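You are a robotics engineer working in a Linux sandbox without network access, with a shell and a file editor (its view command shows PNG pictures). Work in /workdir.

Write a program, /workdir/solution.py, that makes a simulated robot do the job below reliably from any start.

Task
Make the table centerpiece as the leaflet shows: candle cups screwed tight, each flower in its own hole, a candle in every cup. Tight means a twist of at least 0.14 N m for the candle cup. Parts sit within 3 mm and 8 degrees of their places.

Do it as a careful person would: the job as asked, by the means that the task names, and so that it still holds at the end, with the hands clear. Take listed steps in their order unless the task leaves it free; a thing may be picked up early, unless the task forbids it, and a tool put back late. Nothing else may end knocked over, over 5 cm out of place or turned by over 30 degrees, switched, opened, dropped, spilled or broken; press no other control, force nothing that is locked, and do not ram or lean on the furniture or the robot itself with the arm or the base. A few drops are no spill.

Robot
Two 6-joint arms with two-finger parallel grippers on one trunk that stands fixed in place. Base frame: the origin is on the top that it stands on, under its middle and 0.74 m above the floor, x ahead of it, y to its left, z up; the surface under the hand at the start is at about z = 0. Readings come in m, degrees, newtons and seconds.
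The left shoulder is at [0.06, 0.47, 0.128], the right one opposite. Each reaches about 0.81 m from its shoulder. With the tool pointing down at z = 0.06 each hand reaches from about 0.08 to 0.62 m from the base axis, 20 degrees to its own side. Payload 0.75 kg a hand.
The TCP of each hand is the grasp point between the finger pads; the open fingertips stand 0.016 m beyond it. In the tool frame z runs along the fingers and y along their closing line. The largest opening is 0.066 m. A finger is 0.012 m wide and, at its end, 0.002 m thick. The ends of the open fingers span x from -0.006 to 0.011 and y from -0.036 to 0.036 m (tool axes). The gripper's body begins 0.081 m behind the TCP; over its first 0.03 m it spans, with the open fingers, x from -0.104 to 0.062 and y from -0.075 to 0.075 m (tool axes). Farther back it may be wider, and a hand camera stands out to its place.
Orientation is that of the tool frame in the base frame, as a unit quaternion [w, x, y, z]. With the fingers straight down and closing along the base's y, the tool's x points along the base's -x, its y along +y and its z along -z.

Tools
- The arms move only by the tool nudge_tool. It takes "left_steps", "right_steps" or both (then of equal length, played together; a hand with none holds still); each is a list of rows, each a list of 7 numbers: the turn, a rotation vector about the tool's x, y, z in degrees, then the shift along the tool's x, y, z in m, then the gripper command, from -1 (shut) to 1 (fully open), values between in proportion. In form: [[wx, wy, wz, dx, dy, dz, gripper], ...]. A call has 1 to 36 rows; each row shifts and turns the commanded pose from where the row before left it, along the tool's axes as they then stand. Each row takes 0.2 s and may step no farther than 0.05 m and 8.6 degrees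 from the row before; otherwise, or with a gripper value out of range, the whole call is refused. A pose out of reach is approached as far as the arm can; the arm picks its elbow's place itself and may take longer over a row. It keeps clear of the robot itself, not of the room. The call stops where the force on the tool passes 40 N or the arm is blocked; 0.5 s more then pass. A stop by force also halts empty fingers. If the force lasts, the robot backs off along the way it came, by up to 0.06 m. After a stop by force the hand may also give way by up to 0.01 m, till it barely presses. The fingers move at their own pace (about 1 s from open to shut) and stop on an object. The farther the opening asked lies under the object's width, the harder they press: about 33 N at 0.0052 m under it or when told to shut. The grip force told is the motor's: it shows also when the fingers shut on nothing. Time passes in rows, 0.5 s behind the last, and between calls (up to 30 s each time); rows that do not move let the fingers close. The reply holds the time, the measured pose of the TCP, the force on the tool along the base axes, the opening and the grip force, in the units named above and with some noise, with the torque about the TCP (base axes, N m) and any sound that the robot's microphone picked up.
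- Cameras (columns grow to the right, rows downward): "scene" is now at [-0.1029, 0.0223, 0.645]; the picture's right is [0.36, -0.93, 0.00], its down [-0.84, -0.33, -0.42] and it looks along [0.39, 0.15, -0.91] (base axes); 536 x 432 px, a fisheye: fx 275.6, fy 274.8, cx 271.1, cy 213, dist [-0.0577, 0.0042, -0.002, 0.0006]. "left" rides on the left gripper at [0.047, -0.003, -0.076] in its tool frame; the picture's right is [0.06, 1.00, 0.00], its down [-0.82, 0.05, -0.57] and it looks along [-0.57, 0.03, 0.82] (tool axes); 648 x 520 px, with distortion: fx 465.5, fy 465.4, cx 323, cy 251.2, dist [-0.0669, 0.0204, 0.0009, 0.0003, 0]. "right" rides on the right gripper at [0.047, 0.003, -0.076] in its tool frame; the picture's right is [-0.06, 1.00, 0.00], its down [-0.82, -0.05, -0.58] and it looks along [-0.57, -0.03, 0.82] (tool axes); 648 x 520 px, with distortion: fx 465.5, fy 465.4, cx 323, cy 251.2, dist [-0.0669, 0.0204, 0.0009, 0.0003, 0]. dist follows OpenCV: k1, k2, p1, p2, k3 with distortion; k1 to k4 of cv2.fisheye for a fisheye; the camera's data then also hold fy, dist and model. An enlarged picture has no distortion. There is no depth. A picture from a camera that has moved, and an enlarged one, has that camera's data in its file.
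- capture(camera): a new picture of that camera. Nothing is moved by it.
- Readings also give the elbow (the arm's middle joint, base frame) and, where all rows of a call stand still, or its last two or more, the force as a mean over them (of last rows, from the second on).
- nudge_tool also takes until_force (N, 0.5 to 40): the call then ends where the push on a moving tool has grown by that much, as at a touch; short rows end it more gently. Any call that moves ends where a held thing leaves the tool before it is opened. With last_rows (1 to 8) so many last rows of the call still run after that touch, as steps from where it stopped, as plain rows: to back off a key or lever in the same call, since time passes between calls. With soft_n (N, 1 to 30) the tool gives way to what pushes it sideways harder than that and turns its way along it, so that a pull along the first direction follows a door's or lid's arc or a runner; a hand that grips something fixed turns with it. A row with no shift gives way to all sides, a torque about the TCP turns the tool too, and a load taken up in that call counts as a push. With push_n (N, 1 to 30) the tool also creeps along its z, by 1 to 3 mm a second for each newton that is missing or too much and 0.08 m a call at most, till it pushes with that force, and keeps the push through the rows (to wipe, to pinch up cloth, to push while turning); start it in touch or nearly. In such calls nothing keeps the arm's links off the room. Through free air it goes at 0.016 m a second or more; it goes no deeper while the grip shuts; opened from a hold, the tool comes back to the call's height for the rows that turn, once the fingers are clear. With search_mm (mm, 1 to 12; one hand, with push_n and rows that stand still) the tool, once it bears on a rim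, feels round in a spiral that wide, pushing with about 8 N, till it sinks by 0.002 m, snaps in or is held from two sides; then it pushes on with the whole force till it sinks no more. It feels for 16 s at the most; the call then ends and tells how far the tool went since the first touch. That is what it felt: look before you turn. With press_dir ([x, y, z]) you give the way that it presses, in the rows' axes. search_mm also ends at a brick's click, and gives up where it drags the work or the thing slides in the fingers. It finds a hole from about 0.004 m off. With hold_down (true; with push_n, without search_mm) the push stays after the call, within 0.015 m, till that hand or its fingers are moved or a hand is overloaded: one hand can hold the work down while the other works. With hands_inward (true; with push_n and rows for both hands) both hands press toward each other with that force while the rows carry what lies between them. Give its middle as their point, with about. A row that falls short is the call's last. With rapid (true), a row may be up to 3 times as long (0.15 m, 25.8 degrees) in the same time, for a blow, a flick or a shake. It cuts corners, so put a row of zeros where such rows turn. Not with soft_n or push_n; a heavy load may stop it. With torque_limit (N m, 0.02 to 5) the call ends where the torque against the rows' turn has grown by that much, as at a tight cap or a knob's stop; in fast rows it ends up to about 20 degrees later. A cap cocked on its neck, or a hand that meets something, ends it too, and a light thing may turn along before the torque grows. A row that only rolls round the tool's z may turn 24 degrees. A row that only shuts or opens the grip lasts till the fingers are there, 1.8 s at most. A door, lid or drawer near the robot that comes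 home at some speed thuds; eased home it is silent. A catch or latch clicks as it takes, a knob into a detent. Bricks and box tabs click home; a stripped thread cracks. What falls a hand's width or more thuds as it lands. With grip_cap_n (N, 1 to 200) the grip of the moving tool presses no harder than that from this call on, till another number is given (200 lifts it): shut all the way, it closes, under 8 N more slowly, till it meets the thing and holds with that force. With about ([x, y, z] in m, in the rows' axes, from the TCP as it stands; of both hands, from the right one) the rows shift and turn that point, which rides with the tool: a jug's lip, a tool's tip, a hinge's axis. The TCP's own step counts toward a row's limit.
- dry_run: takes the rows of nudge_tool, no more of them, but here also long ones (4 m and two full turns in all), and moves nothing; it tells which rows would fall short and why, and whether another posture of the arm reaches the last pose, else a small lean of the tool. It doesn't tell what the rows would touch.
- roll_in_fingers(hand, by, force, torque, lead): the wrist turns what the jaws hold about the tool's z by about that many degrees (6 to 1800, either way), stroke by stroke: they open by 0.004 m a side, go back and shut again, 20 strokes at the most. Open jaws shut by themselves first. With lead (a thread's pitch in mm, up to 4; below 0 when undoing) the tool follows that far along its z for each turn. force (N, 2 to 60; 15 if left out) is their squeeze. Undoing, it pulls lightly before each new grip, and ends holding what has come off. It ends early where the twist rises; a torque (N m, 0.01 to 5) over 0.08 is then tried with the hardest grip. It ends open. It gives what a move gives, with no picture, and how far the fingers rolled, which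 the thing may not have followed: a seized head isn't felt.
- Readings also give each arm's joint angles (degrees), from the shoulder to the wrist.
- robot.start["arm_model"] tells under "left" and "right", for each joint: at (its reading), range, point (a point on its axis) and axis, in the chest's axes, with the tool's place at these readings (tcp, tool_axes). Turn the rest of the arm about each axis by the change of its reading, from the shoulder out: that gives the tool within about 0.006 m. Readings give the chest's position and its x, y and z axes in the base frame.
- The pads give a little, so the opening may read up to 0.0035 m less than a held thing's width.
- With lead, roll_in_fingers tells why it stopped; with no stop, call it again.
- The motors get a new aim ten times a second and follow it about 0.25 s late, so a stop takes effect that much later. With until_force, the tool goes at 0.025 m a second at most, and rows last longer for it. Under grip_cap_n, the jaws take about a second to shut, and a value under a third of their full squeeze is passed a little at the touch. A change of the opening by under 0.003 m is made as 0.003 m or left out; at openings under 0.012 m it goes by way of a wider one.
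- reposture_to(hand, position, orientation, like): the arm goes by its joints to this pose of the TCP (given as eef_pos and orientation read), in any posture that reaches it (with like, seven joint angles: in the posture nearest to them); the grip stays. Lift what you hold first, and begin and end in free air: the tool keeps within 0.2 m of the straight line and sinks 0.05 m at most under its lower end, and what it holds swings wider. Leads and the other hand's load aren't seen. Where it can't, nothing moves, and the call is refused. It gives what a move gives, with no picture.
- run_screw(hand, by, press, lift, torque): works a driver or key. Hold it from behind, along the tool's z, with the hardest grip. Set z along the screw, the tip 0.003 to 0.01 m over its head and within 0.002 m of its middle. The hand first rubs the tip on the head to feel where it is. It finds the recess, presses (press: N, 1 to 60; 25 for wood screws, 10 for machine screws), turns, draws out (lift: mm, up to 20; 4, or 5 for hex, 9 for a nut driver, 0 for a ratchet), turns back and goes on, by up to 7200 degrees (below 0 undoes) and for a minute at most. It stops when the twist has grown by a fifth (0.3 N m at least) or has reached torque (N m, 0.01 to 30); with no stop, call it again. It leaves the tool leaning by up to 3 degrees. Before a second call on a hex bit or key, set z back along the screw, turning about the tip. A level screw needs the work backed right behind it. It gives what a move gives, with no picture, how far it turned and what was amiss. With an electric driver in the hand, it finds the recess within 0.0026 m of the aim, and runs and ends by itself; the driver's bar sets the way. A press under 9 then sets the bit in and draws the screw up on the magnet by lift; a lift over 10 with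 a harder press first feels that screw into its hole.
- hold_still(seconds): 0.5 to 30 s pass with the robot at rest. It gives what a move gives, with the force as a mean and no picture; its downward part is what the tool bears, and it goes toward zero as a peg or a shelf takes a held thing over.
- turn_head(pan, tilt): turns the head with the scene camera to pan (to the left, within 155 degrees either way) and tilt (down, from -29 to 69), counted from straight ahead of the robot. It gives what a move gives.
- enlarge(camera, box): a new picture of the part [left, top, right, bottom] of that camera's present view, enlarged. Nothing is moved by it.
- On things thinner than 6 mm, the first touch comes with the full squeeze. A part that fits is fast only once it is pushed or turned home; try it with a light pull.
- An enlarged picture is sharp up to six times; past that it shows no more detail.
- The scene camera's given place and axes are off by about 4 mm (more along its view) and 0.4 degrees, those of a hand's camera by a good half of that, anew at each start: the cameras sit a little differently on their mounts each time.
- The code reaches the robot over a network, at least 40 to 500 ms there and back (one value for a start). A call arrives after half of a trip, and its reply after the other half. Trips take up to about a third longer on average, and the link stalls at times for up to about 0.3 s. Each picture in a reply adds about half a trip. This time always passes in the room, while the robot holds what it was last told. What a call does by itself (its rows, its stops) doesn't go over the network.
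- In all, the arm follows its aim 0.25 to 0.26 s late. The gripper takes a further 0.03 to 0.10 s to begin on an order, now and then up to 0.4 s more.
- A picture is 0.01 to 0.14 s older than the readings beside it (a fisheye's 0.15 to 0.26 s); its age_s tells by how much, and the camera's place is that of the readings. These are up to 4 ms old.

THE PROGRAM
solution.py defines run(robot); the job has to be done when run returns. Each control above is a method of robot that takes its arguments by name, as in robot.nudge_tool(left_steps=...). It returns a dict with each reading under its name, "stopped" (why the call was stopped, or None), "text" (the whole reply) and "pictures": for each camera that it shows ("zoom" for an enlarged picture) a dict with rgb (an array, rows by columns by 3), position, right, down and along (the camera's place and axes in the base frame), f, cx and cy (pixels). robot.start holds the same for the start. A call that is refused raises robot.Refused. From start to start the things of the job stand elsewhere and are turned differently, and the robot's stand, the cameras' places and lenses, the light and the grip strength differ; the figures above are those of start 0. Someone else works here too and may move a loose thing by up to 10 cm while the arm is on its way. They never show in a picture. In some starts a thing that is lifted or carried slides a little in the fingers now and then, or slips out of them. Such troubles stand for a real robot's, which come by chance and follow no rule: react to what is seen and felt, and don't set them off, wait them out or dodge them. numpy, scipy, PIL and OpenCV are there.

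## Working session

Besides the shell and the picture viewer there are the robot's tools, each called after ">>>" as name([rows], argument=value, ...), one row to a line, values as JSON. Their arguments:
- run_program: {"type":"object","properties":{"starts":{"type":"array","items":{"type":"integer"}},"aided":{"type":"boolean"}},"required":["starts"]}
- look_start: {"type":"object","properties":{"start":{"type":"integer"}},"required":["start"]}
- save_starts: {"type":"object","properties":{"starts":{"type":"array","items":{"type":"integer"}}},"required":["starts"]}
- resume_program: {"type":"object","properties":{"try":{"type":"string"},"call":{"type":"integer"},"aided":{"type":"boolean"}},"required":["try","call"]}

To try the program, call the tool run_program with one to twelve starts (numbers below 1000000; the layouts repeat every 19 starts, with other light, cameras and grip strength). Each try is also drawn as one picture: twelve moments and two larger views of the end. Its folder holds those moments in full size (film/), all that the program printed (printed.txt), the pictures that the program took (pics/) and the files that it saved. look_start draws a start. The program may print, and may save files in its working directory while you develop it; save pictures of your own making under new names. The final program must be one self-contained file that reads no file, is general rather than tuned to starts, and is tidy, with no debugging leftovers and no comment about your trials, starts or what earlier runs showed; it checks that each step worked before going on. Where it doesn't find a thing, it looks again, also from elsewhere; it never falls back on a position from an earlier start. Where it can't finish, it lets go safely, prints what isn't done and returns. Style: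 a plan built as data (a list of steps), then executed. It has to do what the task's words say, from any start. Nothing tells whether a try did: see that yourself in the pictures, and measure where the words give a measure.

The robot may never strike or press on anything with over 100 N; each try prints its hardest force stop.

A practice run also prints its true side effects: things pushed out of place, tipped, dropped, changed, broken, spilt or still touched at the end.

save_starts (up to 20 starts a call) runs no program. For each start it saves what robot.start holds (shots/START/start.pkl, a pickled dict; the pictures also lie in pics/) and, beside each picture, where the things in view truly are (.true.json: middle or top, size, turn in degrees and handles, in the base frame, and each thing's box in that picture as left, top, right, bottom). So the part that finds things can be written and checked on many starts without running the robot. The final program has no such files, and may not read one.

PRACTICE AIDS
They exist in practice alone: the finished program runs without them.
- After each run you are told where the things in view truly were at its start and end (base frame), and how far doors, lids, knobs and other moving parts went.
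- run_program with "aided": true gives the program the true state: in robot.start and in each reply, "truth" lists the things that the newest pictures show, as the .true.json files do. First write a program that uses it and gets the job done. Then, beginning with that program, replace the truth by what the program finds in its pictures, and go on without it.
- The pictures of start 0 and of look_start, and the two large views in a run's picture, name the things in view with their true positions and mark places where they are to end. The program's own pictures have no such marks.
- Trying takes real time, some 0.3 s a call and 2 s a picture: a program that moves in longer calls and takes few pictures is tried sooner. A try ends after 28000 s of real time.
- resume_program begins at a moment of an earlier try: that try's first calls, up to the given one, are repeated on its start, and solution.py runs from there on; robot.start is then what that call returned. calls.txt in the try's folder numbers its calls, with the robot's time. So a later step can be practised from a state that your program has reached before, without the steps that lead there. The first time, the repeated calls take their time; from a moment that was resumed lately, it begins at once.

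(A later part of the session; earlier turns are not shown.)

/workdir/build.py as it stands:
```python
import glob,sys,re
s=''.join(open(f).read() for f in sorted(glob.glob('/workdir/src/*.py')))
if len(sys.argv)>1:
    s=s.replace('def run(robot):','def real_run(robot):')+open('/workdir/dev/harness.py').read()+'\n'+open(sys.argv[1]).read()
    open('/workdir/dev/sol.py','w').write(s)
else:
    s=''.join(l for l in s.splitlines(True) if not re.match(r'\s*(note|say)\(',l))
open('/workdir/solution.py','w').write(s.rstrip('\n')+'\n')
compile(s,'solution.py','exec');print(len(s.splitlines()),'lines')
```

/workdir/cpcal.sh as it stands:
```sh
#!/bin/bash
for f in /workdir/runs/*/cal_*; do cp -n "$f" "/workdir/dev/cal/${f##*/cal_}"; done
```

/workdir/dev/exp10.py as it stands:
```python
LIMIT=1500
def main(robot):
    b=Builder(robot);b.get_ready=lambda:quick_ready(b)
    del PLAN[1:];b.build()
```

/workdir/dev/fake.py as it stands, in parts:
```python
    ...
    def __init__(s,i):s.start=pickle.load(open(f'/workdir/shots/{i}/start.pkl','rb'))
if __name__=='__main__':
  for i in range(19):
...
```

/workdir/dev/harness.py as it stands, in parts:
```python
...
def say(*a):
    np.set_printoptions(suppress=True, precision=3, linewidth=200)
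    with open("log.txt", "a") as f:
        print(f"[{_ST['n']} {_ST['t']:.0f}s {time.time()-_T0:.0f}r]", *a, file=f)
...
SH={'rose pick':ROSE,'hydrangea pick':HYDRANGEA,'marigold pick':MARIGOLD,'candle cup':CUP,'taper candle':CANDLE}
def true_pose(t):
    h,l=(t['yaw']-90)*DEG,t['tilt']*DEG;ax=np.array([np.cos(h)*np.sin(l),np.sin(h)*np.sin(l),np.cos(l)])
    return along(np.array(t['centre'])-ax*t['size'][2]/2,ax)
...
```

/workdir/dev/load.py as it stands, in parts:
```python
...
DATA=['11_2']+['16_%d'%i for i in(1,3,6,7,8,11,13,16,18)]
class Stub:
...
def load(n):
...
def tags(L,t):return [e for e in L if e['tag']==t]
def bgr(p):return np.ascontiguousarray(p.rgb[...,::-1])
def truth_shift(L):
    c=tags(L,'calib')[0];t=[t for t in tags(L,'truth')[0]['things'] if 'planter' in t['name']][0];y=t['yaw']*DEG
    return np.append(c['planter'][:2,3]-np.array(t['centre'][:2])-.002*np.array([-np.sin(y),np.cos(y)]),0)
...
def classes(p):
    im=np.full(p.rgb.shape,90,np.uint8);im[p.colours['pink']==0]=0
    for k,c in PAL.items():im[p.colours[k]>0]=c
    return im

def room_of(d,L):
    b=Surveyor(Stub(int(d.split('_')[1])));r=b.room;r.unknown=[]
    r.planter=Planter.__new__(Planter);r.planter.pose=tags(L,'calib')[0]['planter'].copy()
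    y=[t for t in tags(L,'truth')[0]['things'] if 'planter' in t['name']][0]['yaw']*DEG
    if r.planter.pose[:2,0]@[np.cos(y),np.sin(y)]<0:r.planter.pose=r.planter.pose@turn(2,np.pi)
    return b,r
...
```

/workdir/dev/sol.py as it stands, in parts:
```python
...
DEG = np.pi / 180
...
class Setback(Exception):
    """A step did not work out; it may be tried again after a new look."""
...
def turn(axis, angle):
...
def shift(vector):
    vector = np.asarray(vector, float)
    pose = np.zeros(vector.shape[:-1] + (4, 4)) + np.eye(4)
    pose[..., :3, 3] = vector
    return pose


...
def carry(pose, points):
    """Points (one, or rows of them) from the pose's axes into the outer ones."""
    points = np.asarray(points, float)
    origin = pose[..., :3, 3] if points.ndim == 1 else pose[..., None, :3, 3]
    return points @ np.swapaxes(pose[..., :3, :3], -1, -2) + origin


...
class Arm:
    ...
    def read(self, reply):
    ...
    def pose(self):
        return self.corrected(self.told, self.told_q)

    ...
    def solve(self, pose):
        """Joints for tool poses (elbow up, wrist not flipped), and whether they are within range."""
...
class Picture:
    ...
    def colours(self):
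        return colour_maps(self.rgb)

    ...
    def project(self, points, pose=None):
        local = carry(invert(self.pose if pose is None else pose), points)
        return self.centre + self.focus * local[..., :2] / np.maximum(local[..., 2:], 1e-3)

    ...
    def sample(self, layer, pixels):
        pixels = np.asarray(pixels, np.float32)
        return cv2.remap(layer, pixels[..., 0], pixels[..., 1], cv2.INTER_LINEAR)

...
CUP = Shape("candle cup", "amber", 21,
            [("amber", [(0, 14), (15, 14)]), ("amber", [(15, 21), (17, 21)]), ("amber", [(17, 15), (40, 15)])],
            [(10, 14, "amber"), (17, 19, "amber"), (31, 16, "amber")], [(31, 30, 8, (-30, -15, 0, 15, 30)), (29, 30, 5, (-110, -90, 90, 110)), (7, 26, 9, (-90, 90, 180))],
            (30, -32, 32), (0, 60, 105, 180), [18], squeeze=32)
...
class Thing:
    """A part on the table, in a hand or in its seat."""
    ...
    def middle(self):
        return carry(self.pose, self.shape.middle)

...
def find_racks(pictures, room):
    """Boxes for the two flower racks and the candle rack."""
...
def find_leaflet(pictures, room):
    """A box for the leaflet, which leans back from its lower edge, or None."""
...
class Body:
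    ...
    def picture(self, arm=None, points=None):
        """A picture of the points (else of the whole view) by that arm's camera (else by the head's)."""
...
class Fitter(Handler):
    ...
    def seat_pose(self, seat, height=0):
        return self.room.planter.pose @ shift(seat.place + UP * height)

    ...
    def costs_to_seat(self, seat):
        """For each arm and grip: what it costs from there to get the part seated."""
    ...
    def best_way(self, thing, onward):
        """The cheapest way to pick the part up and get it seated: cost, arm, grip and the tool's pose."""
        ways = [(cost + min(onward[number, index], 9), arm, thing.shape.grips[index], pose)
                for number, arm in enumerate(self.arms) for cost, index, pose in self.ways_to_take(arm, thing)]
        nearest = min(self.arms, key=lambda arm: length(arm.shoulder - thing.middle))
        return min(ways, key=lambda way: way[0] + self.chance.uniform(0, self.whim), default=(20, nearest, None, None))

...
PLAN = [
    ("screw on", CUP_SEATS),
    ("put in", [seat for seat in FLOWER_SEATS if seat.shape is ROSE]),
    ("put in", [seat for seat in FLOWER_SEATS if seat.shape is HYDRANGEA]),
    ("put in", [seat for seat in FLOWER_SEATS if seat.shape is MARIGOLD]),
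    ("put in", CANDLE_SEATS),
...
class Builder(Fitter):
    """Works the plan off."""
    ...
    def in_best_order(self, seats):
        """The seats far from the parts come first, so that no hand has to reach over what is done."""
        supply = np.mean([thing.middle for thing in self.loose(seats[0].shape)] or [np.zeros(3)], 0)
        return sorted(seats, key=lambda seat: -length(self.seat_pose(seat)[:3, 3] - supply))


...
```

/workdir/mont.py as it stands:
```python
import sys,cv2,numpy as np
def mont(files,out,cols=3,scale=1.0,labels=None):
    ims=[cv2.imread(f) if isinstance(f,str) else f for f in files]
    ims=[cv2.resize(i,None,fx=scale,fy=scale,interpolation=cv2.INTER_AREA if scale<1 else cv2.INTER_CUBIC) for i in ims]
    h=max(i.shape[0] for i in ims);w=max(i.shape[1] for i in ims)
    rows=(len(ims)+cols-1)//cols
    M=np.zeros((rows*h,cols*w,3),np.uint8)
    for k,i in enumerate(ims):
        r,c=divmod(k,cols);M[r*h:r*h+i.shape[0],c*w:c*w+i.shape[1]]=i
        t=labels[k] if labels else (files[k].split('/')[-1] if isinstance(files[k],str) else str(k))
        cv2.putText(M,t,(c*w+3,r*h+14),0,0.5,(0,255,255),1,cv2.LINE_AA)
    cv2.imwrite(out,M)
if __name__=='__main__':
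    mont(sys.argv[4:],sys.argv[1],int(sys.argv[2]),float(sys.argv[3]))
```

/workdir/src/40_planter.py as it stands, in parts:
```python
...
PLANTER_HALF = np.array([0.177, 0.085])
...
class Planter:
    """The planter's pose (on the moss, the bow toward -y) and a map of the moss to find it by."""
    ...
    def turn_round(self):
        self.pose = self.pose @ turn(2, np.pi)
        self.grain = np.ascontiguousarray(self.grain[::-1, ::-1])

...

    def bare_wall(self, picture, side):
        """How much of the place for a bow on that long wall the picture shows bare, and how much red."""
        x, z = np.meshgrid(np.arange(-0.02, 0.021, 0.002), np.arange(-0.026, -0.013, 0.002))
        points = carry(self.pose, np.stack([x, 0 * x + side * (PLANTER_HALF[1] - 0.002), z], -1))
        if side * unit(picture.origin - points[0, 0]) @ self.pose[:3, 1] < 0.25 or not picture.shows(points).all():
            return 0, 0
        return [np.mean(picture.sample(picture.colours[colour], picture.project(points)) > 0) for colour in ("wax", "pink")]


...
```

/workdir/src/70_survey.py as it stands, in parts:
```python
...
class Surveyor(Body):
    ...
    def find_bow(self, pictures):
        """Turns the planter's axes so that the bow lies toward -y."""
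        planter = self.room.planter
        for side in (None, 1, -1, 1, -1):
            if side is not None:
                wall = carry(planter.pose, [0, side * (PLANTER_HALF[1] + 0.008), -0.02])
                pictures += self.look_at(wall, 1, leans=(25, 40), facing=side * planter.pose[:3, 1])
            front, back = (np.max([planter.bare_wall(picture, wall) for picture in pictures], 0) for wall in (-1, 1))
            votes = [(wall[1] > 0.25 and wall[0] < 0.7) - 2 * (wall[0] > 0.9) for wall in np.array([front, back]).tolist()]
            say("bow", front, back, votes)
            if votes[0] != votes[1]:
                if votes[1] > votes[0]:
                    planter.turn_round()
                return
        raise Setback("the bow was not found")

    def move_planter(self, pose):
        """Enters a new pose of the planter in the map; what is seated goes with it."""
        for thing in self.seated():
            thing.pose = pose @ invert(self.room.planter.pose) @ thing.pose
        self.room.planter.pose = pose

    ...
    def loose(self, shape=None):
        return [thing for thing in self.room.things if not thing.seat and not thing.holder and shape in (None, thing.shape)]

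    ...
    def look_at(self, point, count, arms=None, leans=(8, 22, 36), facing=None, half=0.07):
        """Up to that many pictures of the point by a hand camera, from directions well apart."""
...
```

>>> run_program(starts=[0,4,5,9,10,12,14,15,17], aided=true)

```text
start 0: the program ran to its end; ended at 107 s after 56 calls; force stops 0; side effects: none; picture: runs/026_start0/film.png
truly, at the start (base frame, m): moss planter middle [0.36, 0.07, 0.028], turned -90.0 degrees; rose pick middle [0.259, 0.552, 0.013], turned 18.0 degrees; marigold pick middle [0.18, 0.093, 0.019], turned -137.0 degrees; hydrangea pick middle [0.507, 0.253, 0.02], turned -84.0 degrees; marigold pick middle [0.177, 0.293, 0.019], turned 0.0 degrees; rose pick middle [0.277, -0.432, 0.013], turned 161.0 degrees; rose pick middle [0.225, 0.194, 0.013], turned 53.0 degrees; hydrangea pick middle [0.395, -0.262, 0.02], turned 179.0 degrees; marigold pick middle [0.515, 0.433, 0.019], turned 124.0 degrees; hydrangea pick middle [0.428, -0.399, 0.02], turned 13.0 degrees; rose pick middle [0.182, -0.385, 0.013], turned 8.0 degrees; taper candle middle [0.421, 0.412, 0.071], turned -98.0 degrees; taper candle middle [0.413, 0.353, 0.071], turned -98.0 degrees; taper candle middle [0.405, 0.293, 0.071], turned -98.0 degrees; candle cup middle [0.495, -0.282, 0.02], turned 92.0 degrees; candle cup middle [0.123, -0.085, 0.02], turned 176.0 degrees
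truly, at the end (base frame, m): moss planter middle [0.36, 0.07, 0.028], turned -90.0 degrees; rose pick middle [0.259, 0.552, 0.013], turned 18.0 degrees; marigold pick middle [0.18, 0.093, 0.019], turned -137.0 degrees; hydrangea pick middle [0.507, 0.253, 0.02], turned -84.0 degrees; marigold pick middle [0.177, 0.293, 0.019], turned 0.0 degrees; rose pick middle [0.277, -0.432, 0.013], turned 161.0 degrees; rose pick middle [0.225, 0.194, 0.013], turned 53.0 degrees; hydrangea pick middle [0.395, -0.262, 0.02], turned 179.0 degrees; marigold pick middle [0.515, 0.433, 0.019], turned 124.0 degrees; hydrangea pick middle [0.428, -0.399, 0.02], turned 13.0 degrees; rose pick middle [0.182, -0.385, 0.013], turned 8.0 degrees; taper candle middle [0.421, 0.412, 0.071], turned -98.0 degrees; taper candle middle [0.413, 0.353, 0.071], turned -98.0 degrees; taper candle middle [0.405, 0.293, 0.071], turned -98.0 degrees; candle cup middle [0.495, -0.282, 0.02], turned 92.0 degrees; candle cup middle [0.123, -0.085, 0.02], turned 176.0 degrees

start 4: the program ran to its end; ended at 110 s after 54 calls; force stops 0; side effects: none; picture: runs/026_start4/film.png
truly, at the start (base frame, m): moss planter middle [0.41, -0.033, 0.028], turned 93.0 degrees; rose pick middle [0.151, 0.247, 0.013], turned -101.0 degrees; marigold pick middle [0.395, -0.372, 0.019], turned 166.0 degrees; hydrangea pick middle [0.119, 0.16, 0.02], turned -72.0 degrees; marigold pick middle [0.223, 0.065, 0.019], turned -71.0 degrees; rose pick middle [0.174, -0.322, 0.013], turned 171.0 degrees; rose pick middle [0.349, 0.451, 0.013], turned 67.0 degrees; hydrangea pick middle [0.17, -0.13, 0.02], turned -50.0 degrees; marigold pick middle [0.253, 0.445, 0.019], turned -171.0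 degrees; hydrangea pick middle [0.525, -0.31, 0.02], turned 122.0 degrees; rose pick middle [0.484, -0.516, 0.013], turned 32.0 degrees; taper candle middle [0.406, 0.308, 0.071], turned -89.0 degrees; taper candle middle [0.408, 0.248, 0.071], turned -89.0 degrees; taper candle middle [0.409, 0.188, 0.071], turned -89.0 degrees; candle cup middle [0.203, -0.01, 0.02], turned 164.0 degrees; candle cup middle [0.435, -0.272, 0.02], turned 114.0 degrees
truly, at the end (base frame, m): moss planter middle [0.41, -0.033, 0.028], turned 93.0 degrees; rose pick middle [0.151, 0.247, 0.013], turned -101.0 degrees; marigold pick middle [0.395, -0.372, 0.019], turned 166.0 degrees; hydrangea pick middle [0.119, 0.16, 0.02], turned -72.0 degrees; marigold pick middle [0.223, 0.065, 0.019], turned -71.0 degrees; rose pick middle [0.174, -0.322, 0.013], turned 171.0 degrees; rose pick middle [0.349, 0.451, 0.013], turned 67.0 degrees; hydrangea pick middle [0.17, -0.13, 0.02], turned -50.0 degrees; marigold pick middle [0.253, 0.445, 0.019], turned -171.0 degrees; hydrangea pick middle [0.525, -0.31, 0.02], turned 122.0 degrees; rose pick middle [0.484, -0.516, 0.013], turned 32.0 degrees; taper candle middle [0.406, 0.308, 0.071], turned -89.0 degrees; taper candle middle [0.408, 0.248, 0.071], turned -89.0 degrees; taper candle middle [0.409, 0.188, 0.071], turned -89.0 degrees; candle cup middle [0.203, -0.01, 0.02], turned 164.0 degrees; candle cup middle [0.435, -0.272, 0.02], turned 114.0 degrees

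start 5: the program ran to its end; ended at 119 s after 55 calls; force stops 0; side effects: none; picture: runs/026_start5/film.png
truly, at the start (base frame, m): moss planter middle [0.353, 0.031, 0.028], turned -89.0 degrees; rose pick middle [0.524, 0.277, 0.013], turned -147.0 degrees; marigold pick middle [0.208, -0.12, 0.019], turned 159.0 degrees; hydrangea pick middle [0.497, 0.148, 0.02], turned 86.0 degrees; marigold pick middle [0.352, 0.281, 0.018], turned 15.0 degrees; rose pick middle [0.223, -0.223, 0.013], turned -13.0 degrees; rose pick middle [0.15, 0.069, 0.013], turned -7.0 degrees; hydrangea pick middle [0.559, -0.208, 0.02], turned -111.0 degrees; marigold pick middle [0.347, 0.5, 0.019], turned -47.0 degrees; hydrangea pick middle [0.549, -0.315, 0.02], turned 24.0 degrees; rose pick middle [0.454, -0.218, 0.013], turned -166.0 degrees; taper candle middle [0.41, 0.408, 0.071], turned -90.0 degrees; taper candle middle [0.41, 0.348, 0.071], turned -90.0 degrees; taper candle middle [0.411, 0.288, 0.071], turned -90.0 degrees; candle cup middle [0.123, -0.329, 0.02], turned -6.0 degrees; candle cup middle [0.139, -0.201, 0.02], turned -3.0 degrees
truly, at the end (base frame, m): moss planter middle [0.353, 0.031, 0.028], turned -89.0 degrees; rose pick middle [0.524, 0.277, 0.013], turned -147.0 degrees; marigold pick middle [0.208, -0.12, 0.019], turned 159.0 degrees; hydrangea pick middle [0.497, 0.148, 0.02], turned 86.0 degrees; marigold pick middle [0.352, 0.281, 0.018], turned 15.0 degrees; rose pick middle [0.223, -0.223, 0.013], turned -13.0 degrees; rose pick middle [0.15, 0.069, 0.013], turned -7.0 degrees; hydrangea pick middle [0.559, -0.208, 0.02], turned -111.0 degrees; marigold pick middle [0.347, 0.5, 0.019], turned -47.0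 degrees; hydrangea pick middle [0.549, -0.315, 0.02], turned 24.0 degrees; rose pick middle [0.454, -0.218, 0.013], turned -166.0 degrees; taper candle middle [0.41, 0.408, 0.071], turned -90.0 degrees; taper candle middle [0.41, 0.348, 0.071], turned -90.0 degrees; taper candle middle [0.411, 0.288, 0.071], turned -90.0 degrees; candle cup middle [0.123, -0.329, 0.02], turned -6.0 degrees; candle cup middle [0.139, -0.201, 0.02], turned -3.0 degrees

start 9: the program ran to its end; ended at 111 s after 54 calls; force stops 0; side effects: none; picture: runs/026_start9/film.png
truly, at the start (base frame, m): moss planter middle [0.18, 0.033, 0.028], turned -87.0 degrees; rose pick middle [0.459, 0.235, 0.013], turned 138.0 degrees; marigold pick middle [0.423, 0.061, 0.019], turned 122.0 degrees; hydrangea pick middle [0.482, 0.362, 0.02], turned 63.0 degrees; marigold pick middle [0.414, 0.148, 0.019], turned 147.0 degrees; rose pick middle [0.098, -0.309, 0.013], turned 179.0 degrees; rose pick middle [0.233, 0.513, 0.013], turned 176.0 degrees; marigold pick middle [0.329, 0.112, 0.019], turned -105.0 degrees; hydrangea pick middle [0.445, -0.285, 0.02], turned 79.0 degrees; rose pick middle [0.116, -0.201, 0.013], turned 108.0 degrees; taper candle middle [0.367, 0.376, 0.071], turned -95.0 degrees; taper candle middle [0.362, 0.316, 0.071], turned -95.0 degrees; taper candle middle [0.357, 0.256, 0.071], turned -95.0 degrees; candle cup middle [0.343, -0.037, 0.02], turned 106.0 degrees; candle cup middle [0.488, -0.204, 0.02], turned 130.0 degrees; candle cup middle [0.408, -0.132, 0.02], turned -127.0 degrees
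truly, at the end (base frame, m): moss planter middle [0.18, 0.033, 0.028], turned -87.0 degrees; rose pick middle [0.459, 0.235, 0.013], turned 138.0 degrees; marigold pick middle [0.423, 0.061, 0.019], turned 122.0 degrees; hydrangea pick middle [0.482, 0.362, 0.02], turned 63.0 degrees; marigold pick middle [0.414, 0.148, 0.019], turned 147.0 degrees; rose pick middle [0.098, -0.309, 0.013], turned 179.0 degrees; rose pick middle [0.233, 0.513, 0.013], turned 176.0 degrees; hydrangea pick middle [0.37, -0.414, 0.02], turned 165.0 degrees; marigold pick middle [0.329, 0.112, 0.019], turned -105.0 degrees; hydrangea pick middle [0.445, -0.285, 0.02], turned 79.0 degrees; rose pick middle [0.116, -0.201, 0.013], turned 108.0 degrees; taper candle middle [0.367, 0.376, 0.071], turned -95.0 degrees; taper candle middle [0.362, 0.316, 0.071], turned -95.0 degrees; taper candle middle [0.357, 0.256, 0.071], turned -95.0 degrees; candle cup middle [0.343, -0.037, 0.02], turned 106.0 degrees; candle cup middle [0.488, -0.204, 0.02], turned 130.0 degrees

start 10: the program ran to its end; ended at 110 s after 55 calls; force stops 0; side effects: none; picture: runs/026_start10/film.png
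truly, at the start (base frame, m): moss planter middle [0.301, 0.058, 0.028], turned 4.0 degrees; rose pick middle [0.451, 0.565, 0.013], turned 104.0 degrees; marigold pick middle [0.189, -0.12, 0.019], turned -144.0 degrees; hydrangea pick middle [0.133, 0.271, 0.02], turned -131.0 degrees; marigold pick middle [0.231, 0.217, 0.019], turned 95.0 degrees; rose pick middle [0.213, -0.416, 0.013], turned 48.0 degrees; rose pick middle [0.302, 0.563, 0.013], turned -55.0 degrees; hydrangea pick middle [0.314, -0.11, 0.02], turned 95.0 degrees; marigold pick middle [0.556, 0.253, 0.019], turned -71.0 degrees; hydrangea pick middle [0.512, -0.406, 0.02], turned -97.0 degrees; rose pick middle [0.074, -0.126, 0.013], turned 166.0 degrees; taper candle middle [0.425, 0.428, 0.071], turned -89.0 degrees; taper candle middle [0.425, 0.368, 0.071], turned -89.0 degrees; taper candle middle [0.426, 0.308, 0.071], turned -89.0 degrees; candle cup middle [0.42, -0.152, 0.02], turned -36.0 degrees; candle cup middle [0.494, -0.312, 0.02], turned -107.0 degrees
truly, at the end (base frame, m): moss planter middle [0.301, 0.058, 0.028], turned 4.0 degrees; rose pick middle [0.451, 0.565, 0.013], turned 104.0 degrees; marigold pick middle [0.189, -0.12, 0.019], turned -144.0 degrees; hydrangea pick middle [0.133, 0.271, 0.02], turned -131.0 degrees; marigold pick middle [0.231, 0.217, 0.019], turned 95.0 degrees; rose pick middle [0.213, -0.416, 0.013], turned 48.0 degrees; rose pick middle [0.302, 0.563, 0.013], turned -55.0 degrees; hydrangea pick middle [0.314, -0.11, 0.02], turned 95.0 degrees; marigold pick middle [0.556, 0.253, 0.019], turned -71.0 degrees; hydrangea pick middle [0.512, -0.406, 0.02], turned -97.0 degrees; rose pick middle [0.074, -0.126, 0.013], turned 166.0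 degrees; taper candle middle [0.425, 0.428, 0.071], turned -89.0 degrees; taper candle middle [0.425, 0.368, 0.071], turned -89.0 degrees; taper candle middle [0.426, 0.308, 0.071], turned -89.0 degrees; candle cup middle [0.42, -0.152, 0.02], turned -36.0 degrees; candle cup middle [0.494, -0.312, 0.02], turned -107.0 degrees

start 12: the program ran to its end; ended at 105 s after 56 calls; force stops 0; side effects: none; picture: runs/026_start12/film.png
truly, at the start (base frame, m): moss planter middle [0.346, -0.011, 0.028], turned -93.0 degrees; rose pick middle [0.519, 0.073, 0.013], turned -83.0 degrees; marigold pick middle [0.409, -0.285, 0.019], turned -172.0 degrees; hydrangea pick middle [0.303, 0.467, 0.02], turned -21.0 degrees; marigold pick middle [0.51, -0.016, 0.019], turned -48.0 degrees; rose pick middle [0.497, -0.208, 0.013], turned 47.0 degrees; rose pick middle [0.537, 0.365, 0.013], turned -170.0 degrees; hydrangea pick middle [0.439, -0.37, 0.02], turned 89.0 degrees; marigold pick middle [0.538, 0.226, 0.019], turned -175.0 degrees; hydrangea pick middle [0.255, -0.483, 0.02], turned -49.0 degrees; rose pick middle [0.103, -0.098, 0.013], turned -89.0 degrees; taper candle middle [0.446, 0.331, 0.071], turned -105.0 degrees; taper candle middle [0.43, 0.273, 0.071], turned -105.0 degrees; taper candle middle [0.414, 0.215, 0.071], turned -105.0 degrees; candle cup middle [0.415, -0.529, 0.02], turned -19.0 degrees; candle cup middle [0.151, -0.342, 0.02], turned 73.0 degrees
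truly, at the end (base frame, m): moss planter middle [0.346, -0.011, 0.028], turned -93.0 degrees; rose pick middle [0.519, 0.073, 0.013], turned -83.0 degrees; marigold pick middle [0.409, -0.285, 0.019], turned -172.0 degrees; hydrangea pick middle [0.303, 0.467, 0.02], turned -21.0 degrees; marigold pick middle [0.51, -0.016, 0.019], turned -48.0 degrees; rose pick middle [0.497, -0.208, 0.013], turned 47.0 degrees; rose pick middle [0.537, 0.365, 0.013], turned -170.0 degrees; hydrangea pick middle [0.439, -0.37, 0.02], turned 89.0 degrees; marigold pick middle [0.538, 0.226, 0.019], turned -175.0 degrees; hydrangea pick middle [0.255, -0.483, 0.02], turned -49.0 degrees; rose pick middle [0.103, -0.098, 0.013], turned -89.0 degrees; taper candle middle [0.446, 0.331, 0.071], turned -105.0 degrees; taper candle middle [0.43, 0.273, 0.071], turned -105.0 degrees; taper candle middle [0.414, 0.215, 0.071], turned -105.0 degrees; candle cup middle [0.415, -0.529, 0.02], turned -19.0 degrees; candle cup middle [0.151, -0.342, 0.02], turned 73.0 degrees

start 14: the program ran to its end; ended at 127 s after 63 calls; force stops 0; side effects: none; picture: runs/026_start14/film.png
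truly, at the start (base frame, m): moss planter middle [0.346, 0.039, 0.028], turned -93.0 degrees; rose pick middle [0.188, -0.054, 0.013], turned -149.0 degrees; marigold pick middle [0.569, -0.38, 0.019], turned -67.0 degrees; hydrangea pick middle [0.62, 0.294, 0.02], turned 128.0 degrees; marigold pick middle [0.249, 0.426, 0.04], turned 134.0 degrees; rose pick middle [0.503, -0.049, 0.013], turned 1.0 degrees; rose pick middle [0.052, 0.195, 0.013], turned 105.0 degrees; hydrangea pick middle [0.066, -0.244, 0.02], turned -89.0 degrees; marigold pick middle [0.198, 0.032, 0.019], turned 93.0 degrees; hydrangea pick middle [0.252, -0.182, 0.019], turned -70.0 degrees; rose pick middle [0.487, -0.268, 0.013], turned -68.0 degrees; taper candle middle [0.419, 0.402, 0.071], turned -91.0 degrees; taper candle middle [0.418, 0.342, 0.071], turned -91.0 degrees; taper candle middle [0.417, 0.282, 0.071], turned -91.0 degrees; candle cup middle [0.282, -0.446, 0.02], turned -108.0 degrees; candle cup middle [0.475, -0.46, 0.02], turned 156.0 degrees
truly, at the end (base frame, m): moss planter middle [0.346, 0.039, 0.028], turned -93.0 degrees; rose pick middle [0.188, -0.054, 0.013], turned -149.0 degrees; marigold pick middle [0.569, -0.38, 0.019], turned -67.0 degrees; hydrangea pick middle [0.62, 0.294, 0.02], turned 128.0 degrees; marigold pick middle [0.249, 0.426, 0.04], turned 134.0 degrees; rose pick middle [0.503, -0.049, 0.013], turned 1.0 degrees; rose pick middle [0.052, 0.195, 0.013], turned 105.0 degrees; hydrangea pick middle [0.066, -0.244, 0.02], turned -89.0 degrees; marigold pick middle [0.198, 0.032, 0.019], turned 93.0 degrees; hydrangea pick middle [0.252, -0.182, 0.019], turned -70.0 degrees; rose pick middle [0.487, -0.268, 0.013], turned -68.0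 degrees; taper candle middle [0.419, 0.402, 0.071], turned -91.0 degrees; taper candle middle [0.418, 0.342, 0.071], turned -91.0 degrees; taper candle middle [0.417, 0.282, 0.071], turned -91.0 degrees; candle cup middle [0.282, -0.446, 0.02], turned -108.0 degrees; candle cup middle [0.475, -0.46, 0.02], turned 156.0 degrees
ent call last):
  File "solution.py", line 1932, in run
    main(_Spy(robot))
    ~~~~^^^^^^^^^^^^^
  File "solution.py", line 1939, in main
    b=Builder(robot);quick_ready(b)
                     ~~~~~~~~~~~^^^
  File "solution.py", line 1903, in quick_ready
    b.get_ready();views=[]
    ~~~~~~~~~~~^^
  File "solution.py", line 1198, in get_ready
    self.find_bow([picture] + [view for view, _ in views])
    ~~~~~~~~~~~~~^^^^^^^^^^^^^^^^^^^^^^^^^^^^^^^^^^^^^^^^^
  File "solution.py", line 1214, in find_bow
    raise Setback("the bow was not found")
<run_path>.Setback: the bow was not found

start 15: the program ran to its end; ended at 116 s after 55 calls; force stops 0; side effects: none; picture: runs/026_start15/film.png
truly, at the start (base frame, m): moss planter middle [0.36, -0.03, 0.028], turned -90.0 degrees; rose pick middle [0.493, 0.022, 0.013], turned -9.0 degrees; marigold pick middle [0.505, -0.223, 0.019], turned 52.0 degrees; hydrangea pick middle [0.155, 0.302, 0.02], turned -74.0 degrees; marigold pick middle [0.533, 0.386, 0.019], turned -7.0 degrees; rose pick middle [0.416, -0.471, 0.013], turned 102.0 degrees; rose pick middle [0.291, 0.457, 0.013], turned -106.0 degrees; hydrangea pick middle [0.416, -0.356, 0.02], turned -128.0 degrees; marigold pick middle [0.508, 0.156, 0.019], turned -26.0 degrees; hydrangea pick middle [0.455, -0.547, 0.02], turned -116.0 degrees; rose pick middle [0.507, -0.119, 0.013], turned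 177.0 degrees; taper candle middle [0.421, 0.351, 0.071], turned -87.0 degrees; taper candle middle [0.425, 0.291, 0.071], turned -87.0 degrees; taper candle middle [0.428, 0.231, 0.071], turned -87.0 degrees; candle cup middle [0.542, -0.404, 0.02], turned -64.0 degrees; candle cup middle [0.197, -0.17, 0.02], turned 29.0 degrees
truly, at the end (base frame, m): moss planter middle [0.36, -0.03, 0.028], turned -90.0 degrees; rose pick middle [0.493, 0.022, 0.013], turned -9.0 degrees; marigold pick middle [0.505, -0.223, 0.019], turned 52.0 degrees; hydrangea pick middle [0.155, 0.302, 0.02], turned -74.0 degrees; marigold pick middle [0.533, 0.386, 0.019], turned -7.0 degrees; rose pick middle [0.416, -0.471, 0.013], turned 102.0 degrees; rose pick middle [0.291, 0.457, 0.013], turned -106.0 degrees; hydrangea pick middle [0.416, -0.356, 0.02], turned -128.0 degrees; marigold pick middle [0.508, 0.156, 0.019], turned -26.0 degrees; hydrangea pick middle [0.455, -0.547, 0.02], turned -116.0 degrees; rose pick middle [0.507, -0.119, 0.013], turned 177.0 degrees; taper candle middle [0.421, 0.351, 0.071], turned -87.0 degrees; taper candle middle [0.425, 0.291, 0.071], turned -87.0 degrees; taper candle middle [0.428, 0.231, 0.071], turned -87.0 degrees; candle cup middle [0.542, -0.404, 0.02], turned -64.0 degrees; candle cup middle [0.197, -0.17, 0.02], turned 29.0 degrees

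start 17: the program ran to its end; ended at 100 s after 54 calls; force stops 0; side effects: none; picture: runs/026_start17/film.png
truly, at the start (base frame, m): moss planter middle [0.368, -0.022, 0.028], turned -89.0 degrees; rose pick middle [0.519, 0.047, 0.013], turned 5.0 degrees; marigold pick middle [0.513, -0.316, 0.019], turned 173.0 degrees; hydrangea pick middle [0.237, 0.197, 0.044], turned -153.0 degrees; marigold pick middle [0.553, 0.231, 0.019], turned -123.0 degrees; rose pick middle [0.169, -0.05, 0.013], turned 118.0 degrees; rose pick middle [0.16, 0.302, 0.013], turned 34.0 degrees; hydrangea pick middle [0.43, -0.274, 0.02], turned 107.0 degrees; marigold pick middle [0.223, 0.066, 0.019], turned 23.0 degrees; hydrangea pick middle [0.093, -0.316, 0.02], turned -171.0 degrees; rose pick middle [0.518, -0.12, 0.013], turned 146.0 degrees; taper candle middle [0.421, 0.344, 0.071], turned -88.0 degrees; taper candle middle [0.422, 0.285, 0.071], turned -88.0 degrees; taper candle middle [0.424, 0.225, 0.071], turned -88.0 degrees; candle cup middle [0.201, -0.181, 0.02], turned -167.0 degrees; candle cup middle [0.618, -0.381, 0.02], turned 176.0 degrees
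truly, at the end (base frame, m): moss planter middle [0.368, -0.022, 0.028], turned -89.0 degrees; rose pick middle [0.519, 0.047, 0.013], turned 5.0 degrees; marigold pick middle [0.513, -0.316, 0.019], turned 173.0 degrees; hydrangea pick middle [0.237, 0.197, 0.044], turned -153.0 degrees; marigold pick middle [0.553, 0.231, 0.019], turned -123.0 degrees; rose pick middle [0.169, -0.05, 0.013], turned 118.0 degrees; rose pick middle [0.16, 0.302, 0.013], turned 34.0 degrees; hydrangea pick middle [0.43, -0.274, 0.02], turned 107.0 degrees; marigold pick middle [0.223, 0.066, 0.019], turned 23.0 degrees; hydrangea pick middle [0.093, -0.316, 0.02], turned -171.0 degrees; rose pick middle [0.518, -0.12, 0.013], turned 146.0 degrees; taper candle middle [0.421, 0.344, 0.071], turned -88.0 degrees; taper candle middle [0.422, 0.285, 0.071], turned -88.0 degrees; taper candle middle [0.424, 0.225, 0.071], turned -88.0 degrees; candle cup middle [0.201, -0.181, 0.02], turned -167.0 degrees; candle cup middle [0.618, -0.381, 0.02], turned 176.0 degrees
```

```bash
cd /workdir && ./cpcal.sh; grep -h -v Traceback runs/026_*/log.txt | grep -v '^ ' | sed 's/^\[[^]]*\]//' | tr '\n' ';' | cut -c1-1500; cat > dev/t17.py <<'E'
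from load import *
L,P=load('26_14');ks=list(P.keys());print([(k,P[k].cam) for k in ks[-6:]])
ims=[bgr(P[k]) for k in ks[-4:]];ims+=[classes(P[k]) for k in ks[-4:]]
cv2.imwrite('/workdir/v/a.png',np.vstack([np.hstack([cv2.resize(i,(360,300)) for i in ims[:4]]),np.hstack([cv2.resize(i,(360,300)) for i in ims[4:]])]))
E
cd dev; python3 t17.py
```

```text
 bow [0 0] [0.041 0.939] [0, 1]; 15 3 1; end; bow [0.    0.823] [0. 0.] [1, 0]; 16 3 1; end; bow [0 0] [0.    0.578] [0, 1]; 15 3 1; end; bow [0 0] [0.85  0.932] [0, 0]; bow [0 0] [0.85  0.932] [0, 0]; bow [0. 0.] [0.85  0.932] [0, 0]; bow [0. 0.] [0.85  0.932] [0, 0]; bow [0. 0.] [0.85  0.932] [0, 0];<run_path>.Setback: the bow was not found;; end; bow [0 0] [0.143 0.864] [0, 1]; 16 3 1; end; bow [0 0] [0.    0.932] [0, 1]; 16 3 1; end; bow [0 0] [1. 0.] [0, -2]; 16 3 1; end; bow [0 0] [0.   0.98] [0, 1]; 16 3 1; end; bow [0.041 0.   ] [0.02  0.871] [0, 1]; 17 3 1; end;
[(54, 'scene'), (55, 'scene'), (57, 'left'), (59, 'left'), (61, 'left'), (63, 'left')]
```

View /workdir/v/a.png

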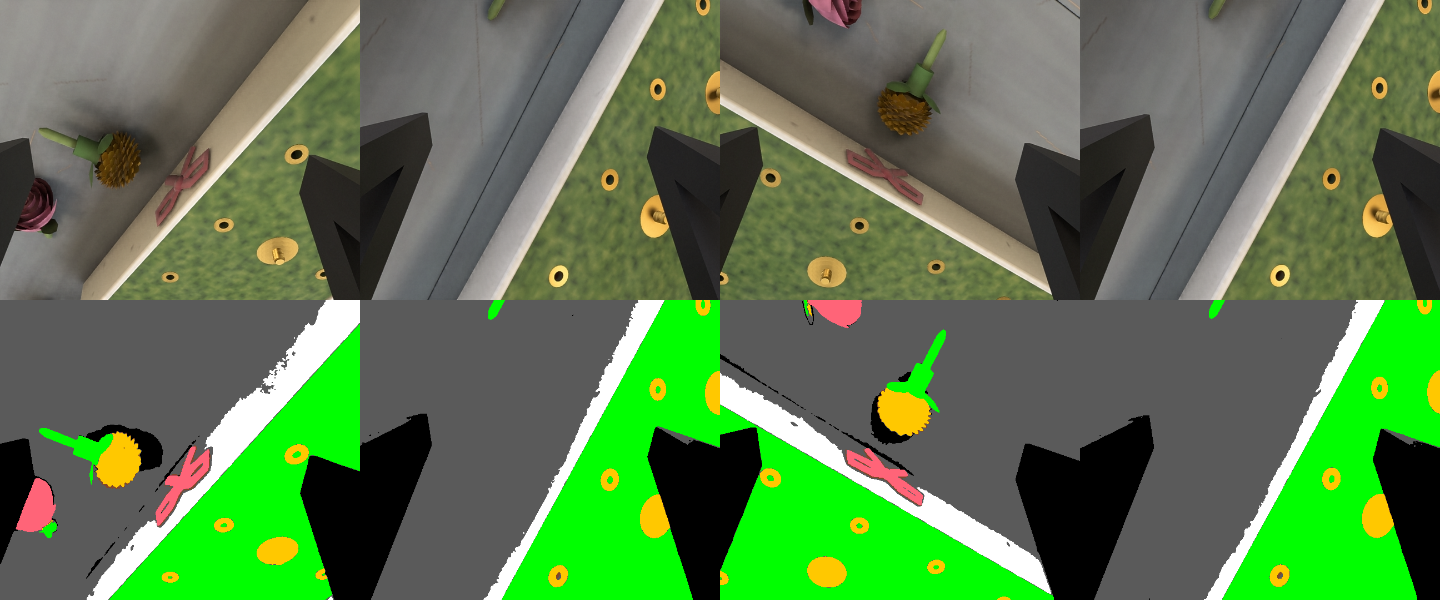

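```bash
cd /workdir && python3 - <<'E'
s=open('/workdir/src/70_survey.py').read()
i=s.index('        for side in (None, 1, -1, 1, -1):');j=s.index('    def move_planter')
s=s[:i]+'''        for side, enough in ((None, 2.5), (-1, 2.0), (1, 0.8), (-1, 0.8), (1, 0.2)):
            if side is not None:
                wall = carry(planter.pose, [0, side * (PLANTER_HALF[1] + 0.008), -0.02])
                pictures += self.look_at(wall, 1, leans=(25, 40), facing=side * planter.pose[:3, 1])
            lead = sum(planter.bow_evidence(picture, -1) - planter.bow_evidence(picture, 1) for picture in pictures)
            say("bow", side, lead)
            if abs(lead) > enough:
                return planter.turn_round() if lead < 0 else None
        raise Setback("the bow was not found")

'''+s[j:]
open('/workdir/src/70_survey.py','w').write(s)
s=open('/workdir/src/40_planter.py').read()
s=s.replace('''    def bare_wall(self, picture, side):
        """How much of the place for a bow on that long wall the picture shows bare, and how much red."""''','''    def bow_evidence(self, picture, side):
        """Up to 1 where the picture shows a bow on that long wall, down to -0.5 where it shows the wall bare."""''')
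s=s.replace('''            return 0, 0
        return [np.mean(picture.sample(picture.colours[colour], picture.project(points)) > 0) for colour in ("wax", "pink")]''','''            return 0
        red, bare = (np.mean(picture.sample(picture.colours[colour], picture.project(points)) > 0) for colour in ("pink", "wax"))
        return red - 0.5 * bare''')
open('/workdir/src/40_planter.py','w').write(s)
E
python3 build.py dev/exp10.py; cat > dev/mkrooms.py <<'E'
from load import *
import json
R={}
for d in DATA+['26_%d'%i for i in(0,4,5,9,10,12,14,15,17)]:
    L,P=load(d);i=int(d.split('_')[1]);ks=[k for k in P if P[k].cam=='scene']
    S=[P[k] for k in (ks[-7:-1] if d!='26_14' else ks[-6:])];T={}
    for p in S:
        for t in p.truth:T[tuple(t['centre'])]=t
    for t in [t for e in tags(L,'truth') for t in e['things']]:T[tuple(t['centre'])]=t
    T=list(T.values());L.append(dict(tag='truth',things=T));L=[e for e in L if e['tag']!='truth']+L[-1:]
    b,r=room_of(d,L);lf=find_leaflet(S,r)
    R[i]=dict(racks=find_racks(S,r),leaflet=[lf] if lf else [],planter=r.planter.pose,truth=T,shift=truth_shift(L),tiles=[p.n for p in S],run=d)
    print(i,len([t for t in T if t['name'] in SH]),lf and (carry(lf[0],[-.15,0,-.22])[:2].round(2),round(np.arctan2(lf[0][1,1],-lf[0][0,1])/DEG-90)),end='; ')
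pickle.dump(R,open('/workdir/dev/rooms.pkl','wb'))
E
cat > dev/t19.py <<'E'
from load import *
ROOMS=pickle.load(open('/workdir/dev/rooms.pkl','rb'))
def world(i):
    b=Builder(Stub(i));r=b.room;w=ROOMS[i];r.unknown=[];r.racks,r.leaflet=w['racks'],w['leaflet']
    r.planter=Planter.__new__(Planter);r.planter.pose=w['planter']
    r.things=[Thing(SH[t['name']],shift(w['shift'])@true_pose(t)) for t in w['truth'] if t['name'] in SH]
    for a in b.arms:a.told=shift([a.shoulder[0]+.2,a.shoulder[1],.3])@turn(1,np.pi);a.told_q=a.solve(a.told)[0]
    return b,r
if __name__=='__main__':
  for i in map(int,sys.argv[1:]):
    b,r=world(i);o=[]
    for act,seats in PLAN:
        for s in b.in_best_order(seats):
            on=b.costs_to_seat(s);W={t:b.best_way(t,on) for t in b.loose(s.shape)}
            direct=min(on[k,s.shape.grips.index(g)] for k in(0,1) for g in s.shape.seating_grips)
            if W:
                t=min(W,key=lambda t:W[t][0]);r.things.remove(t);w=W[t]
                if w[0]>3.3+(s.shape is CUP):o.append('%s%s %.1f/%.1f'%(s.shape.name[:4],t.middle[:2].round(2),direct,w[0]))
            t=Thing(s.shape,b.seat_pose(s));t.seat=s;r.things.append(t)
    print(i,'; '.join(o),flush=True)
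E
cd dev; python3 mkrooms.py; echo; python3 t19.py $(seq 0 18)
```

```text
1938 lines
2 15 (array([0.57, 0.04]), -10); 1 15 (array([ 0.7 , -0.45]), 0); 3 15 (array([ 0.7 , -0.41]), 0); 6 15 (array([ 0.7 , -0.41]), 0); 7 15 (array([0.7 , 0.45]), 0); 8 15 (array([0.7 , 0.41]), 0); 11 15 (array([0.58, 0.08]), 1); 13 15 (array([0.7, 0.4]), 0); 16 15 (array([ 0.56, -0.13]), 5); 18 15 (array([ 0.7 , -0.45]), 0); 0 15 (array([ 0.7 , -0.42]), 0); 4 15 (array([0.7 , 0.41]), 0); 5 15 (array([ 0.7 , -0.45]), 0); 9 15 (array([ 0.7 , -0.45]), 0); 10 15 (array([ 0.7 , -0.41]), 0); 12 15 (array([ 0.7 , -0.45]), 0); 14 15 (array([ 0.7 , -0.45]), 0); 15 15 (array([0.7 , 0.41]), 0); 17 15 (array([0.7, 0.4]), 0); 
0 
1 
2 rose[ 0.2  -0.51] 0.2/3.4
3 
4 mari[ 0.4  -0.35] 0.2/20.0
5 rose[ 0.21 -0.25] 0.2/20.0; mari[0.35 0.26] 0.2/20.0
6 rose[0.2  0.37] 0.2/20.0
7 
8 
9 rose[ 0.09 -0.29] 0.2/3.8
10 
11 
12 
13 rose[ 0.26 -0.46] 0.2/5.5; rose[0.16 0.35] 0.2/20.0
14 
15 rose[0.49 0.  ] 0.2/3.9
16 
17 
18 mari[0.17 0.23] 0.2/20.0
```

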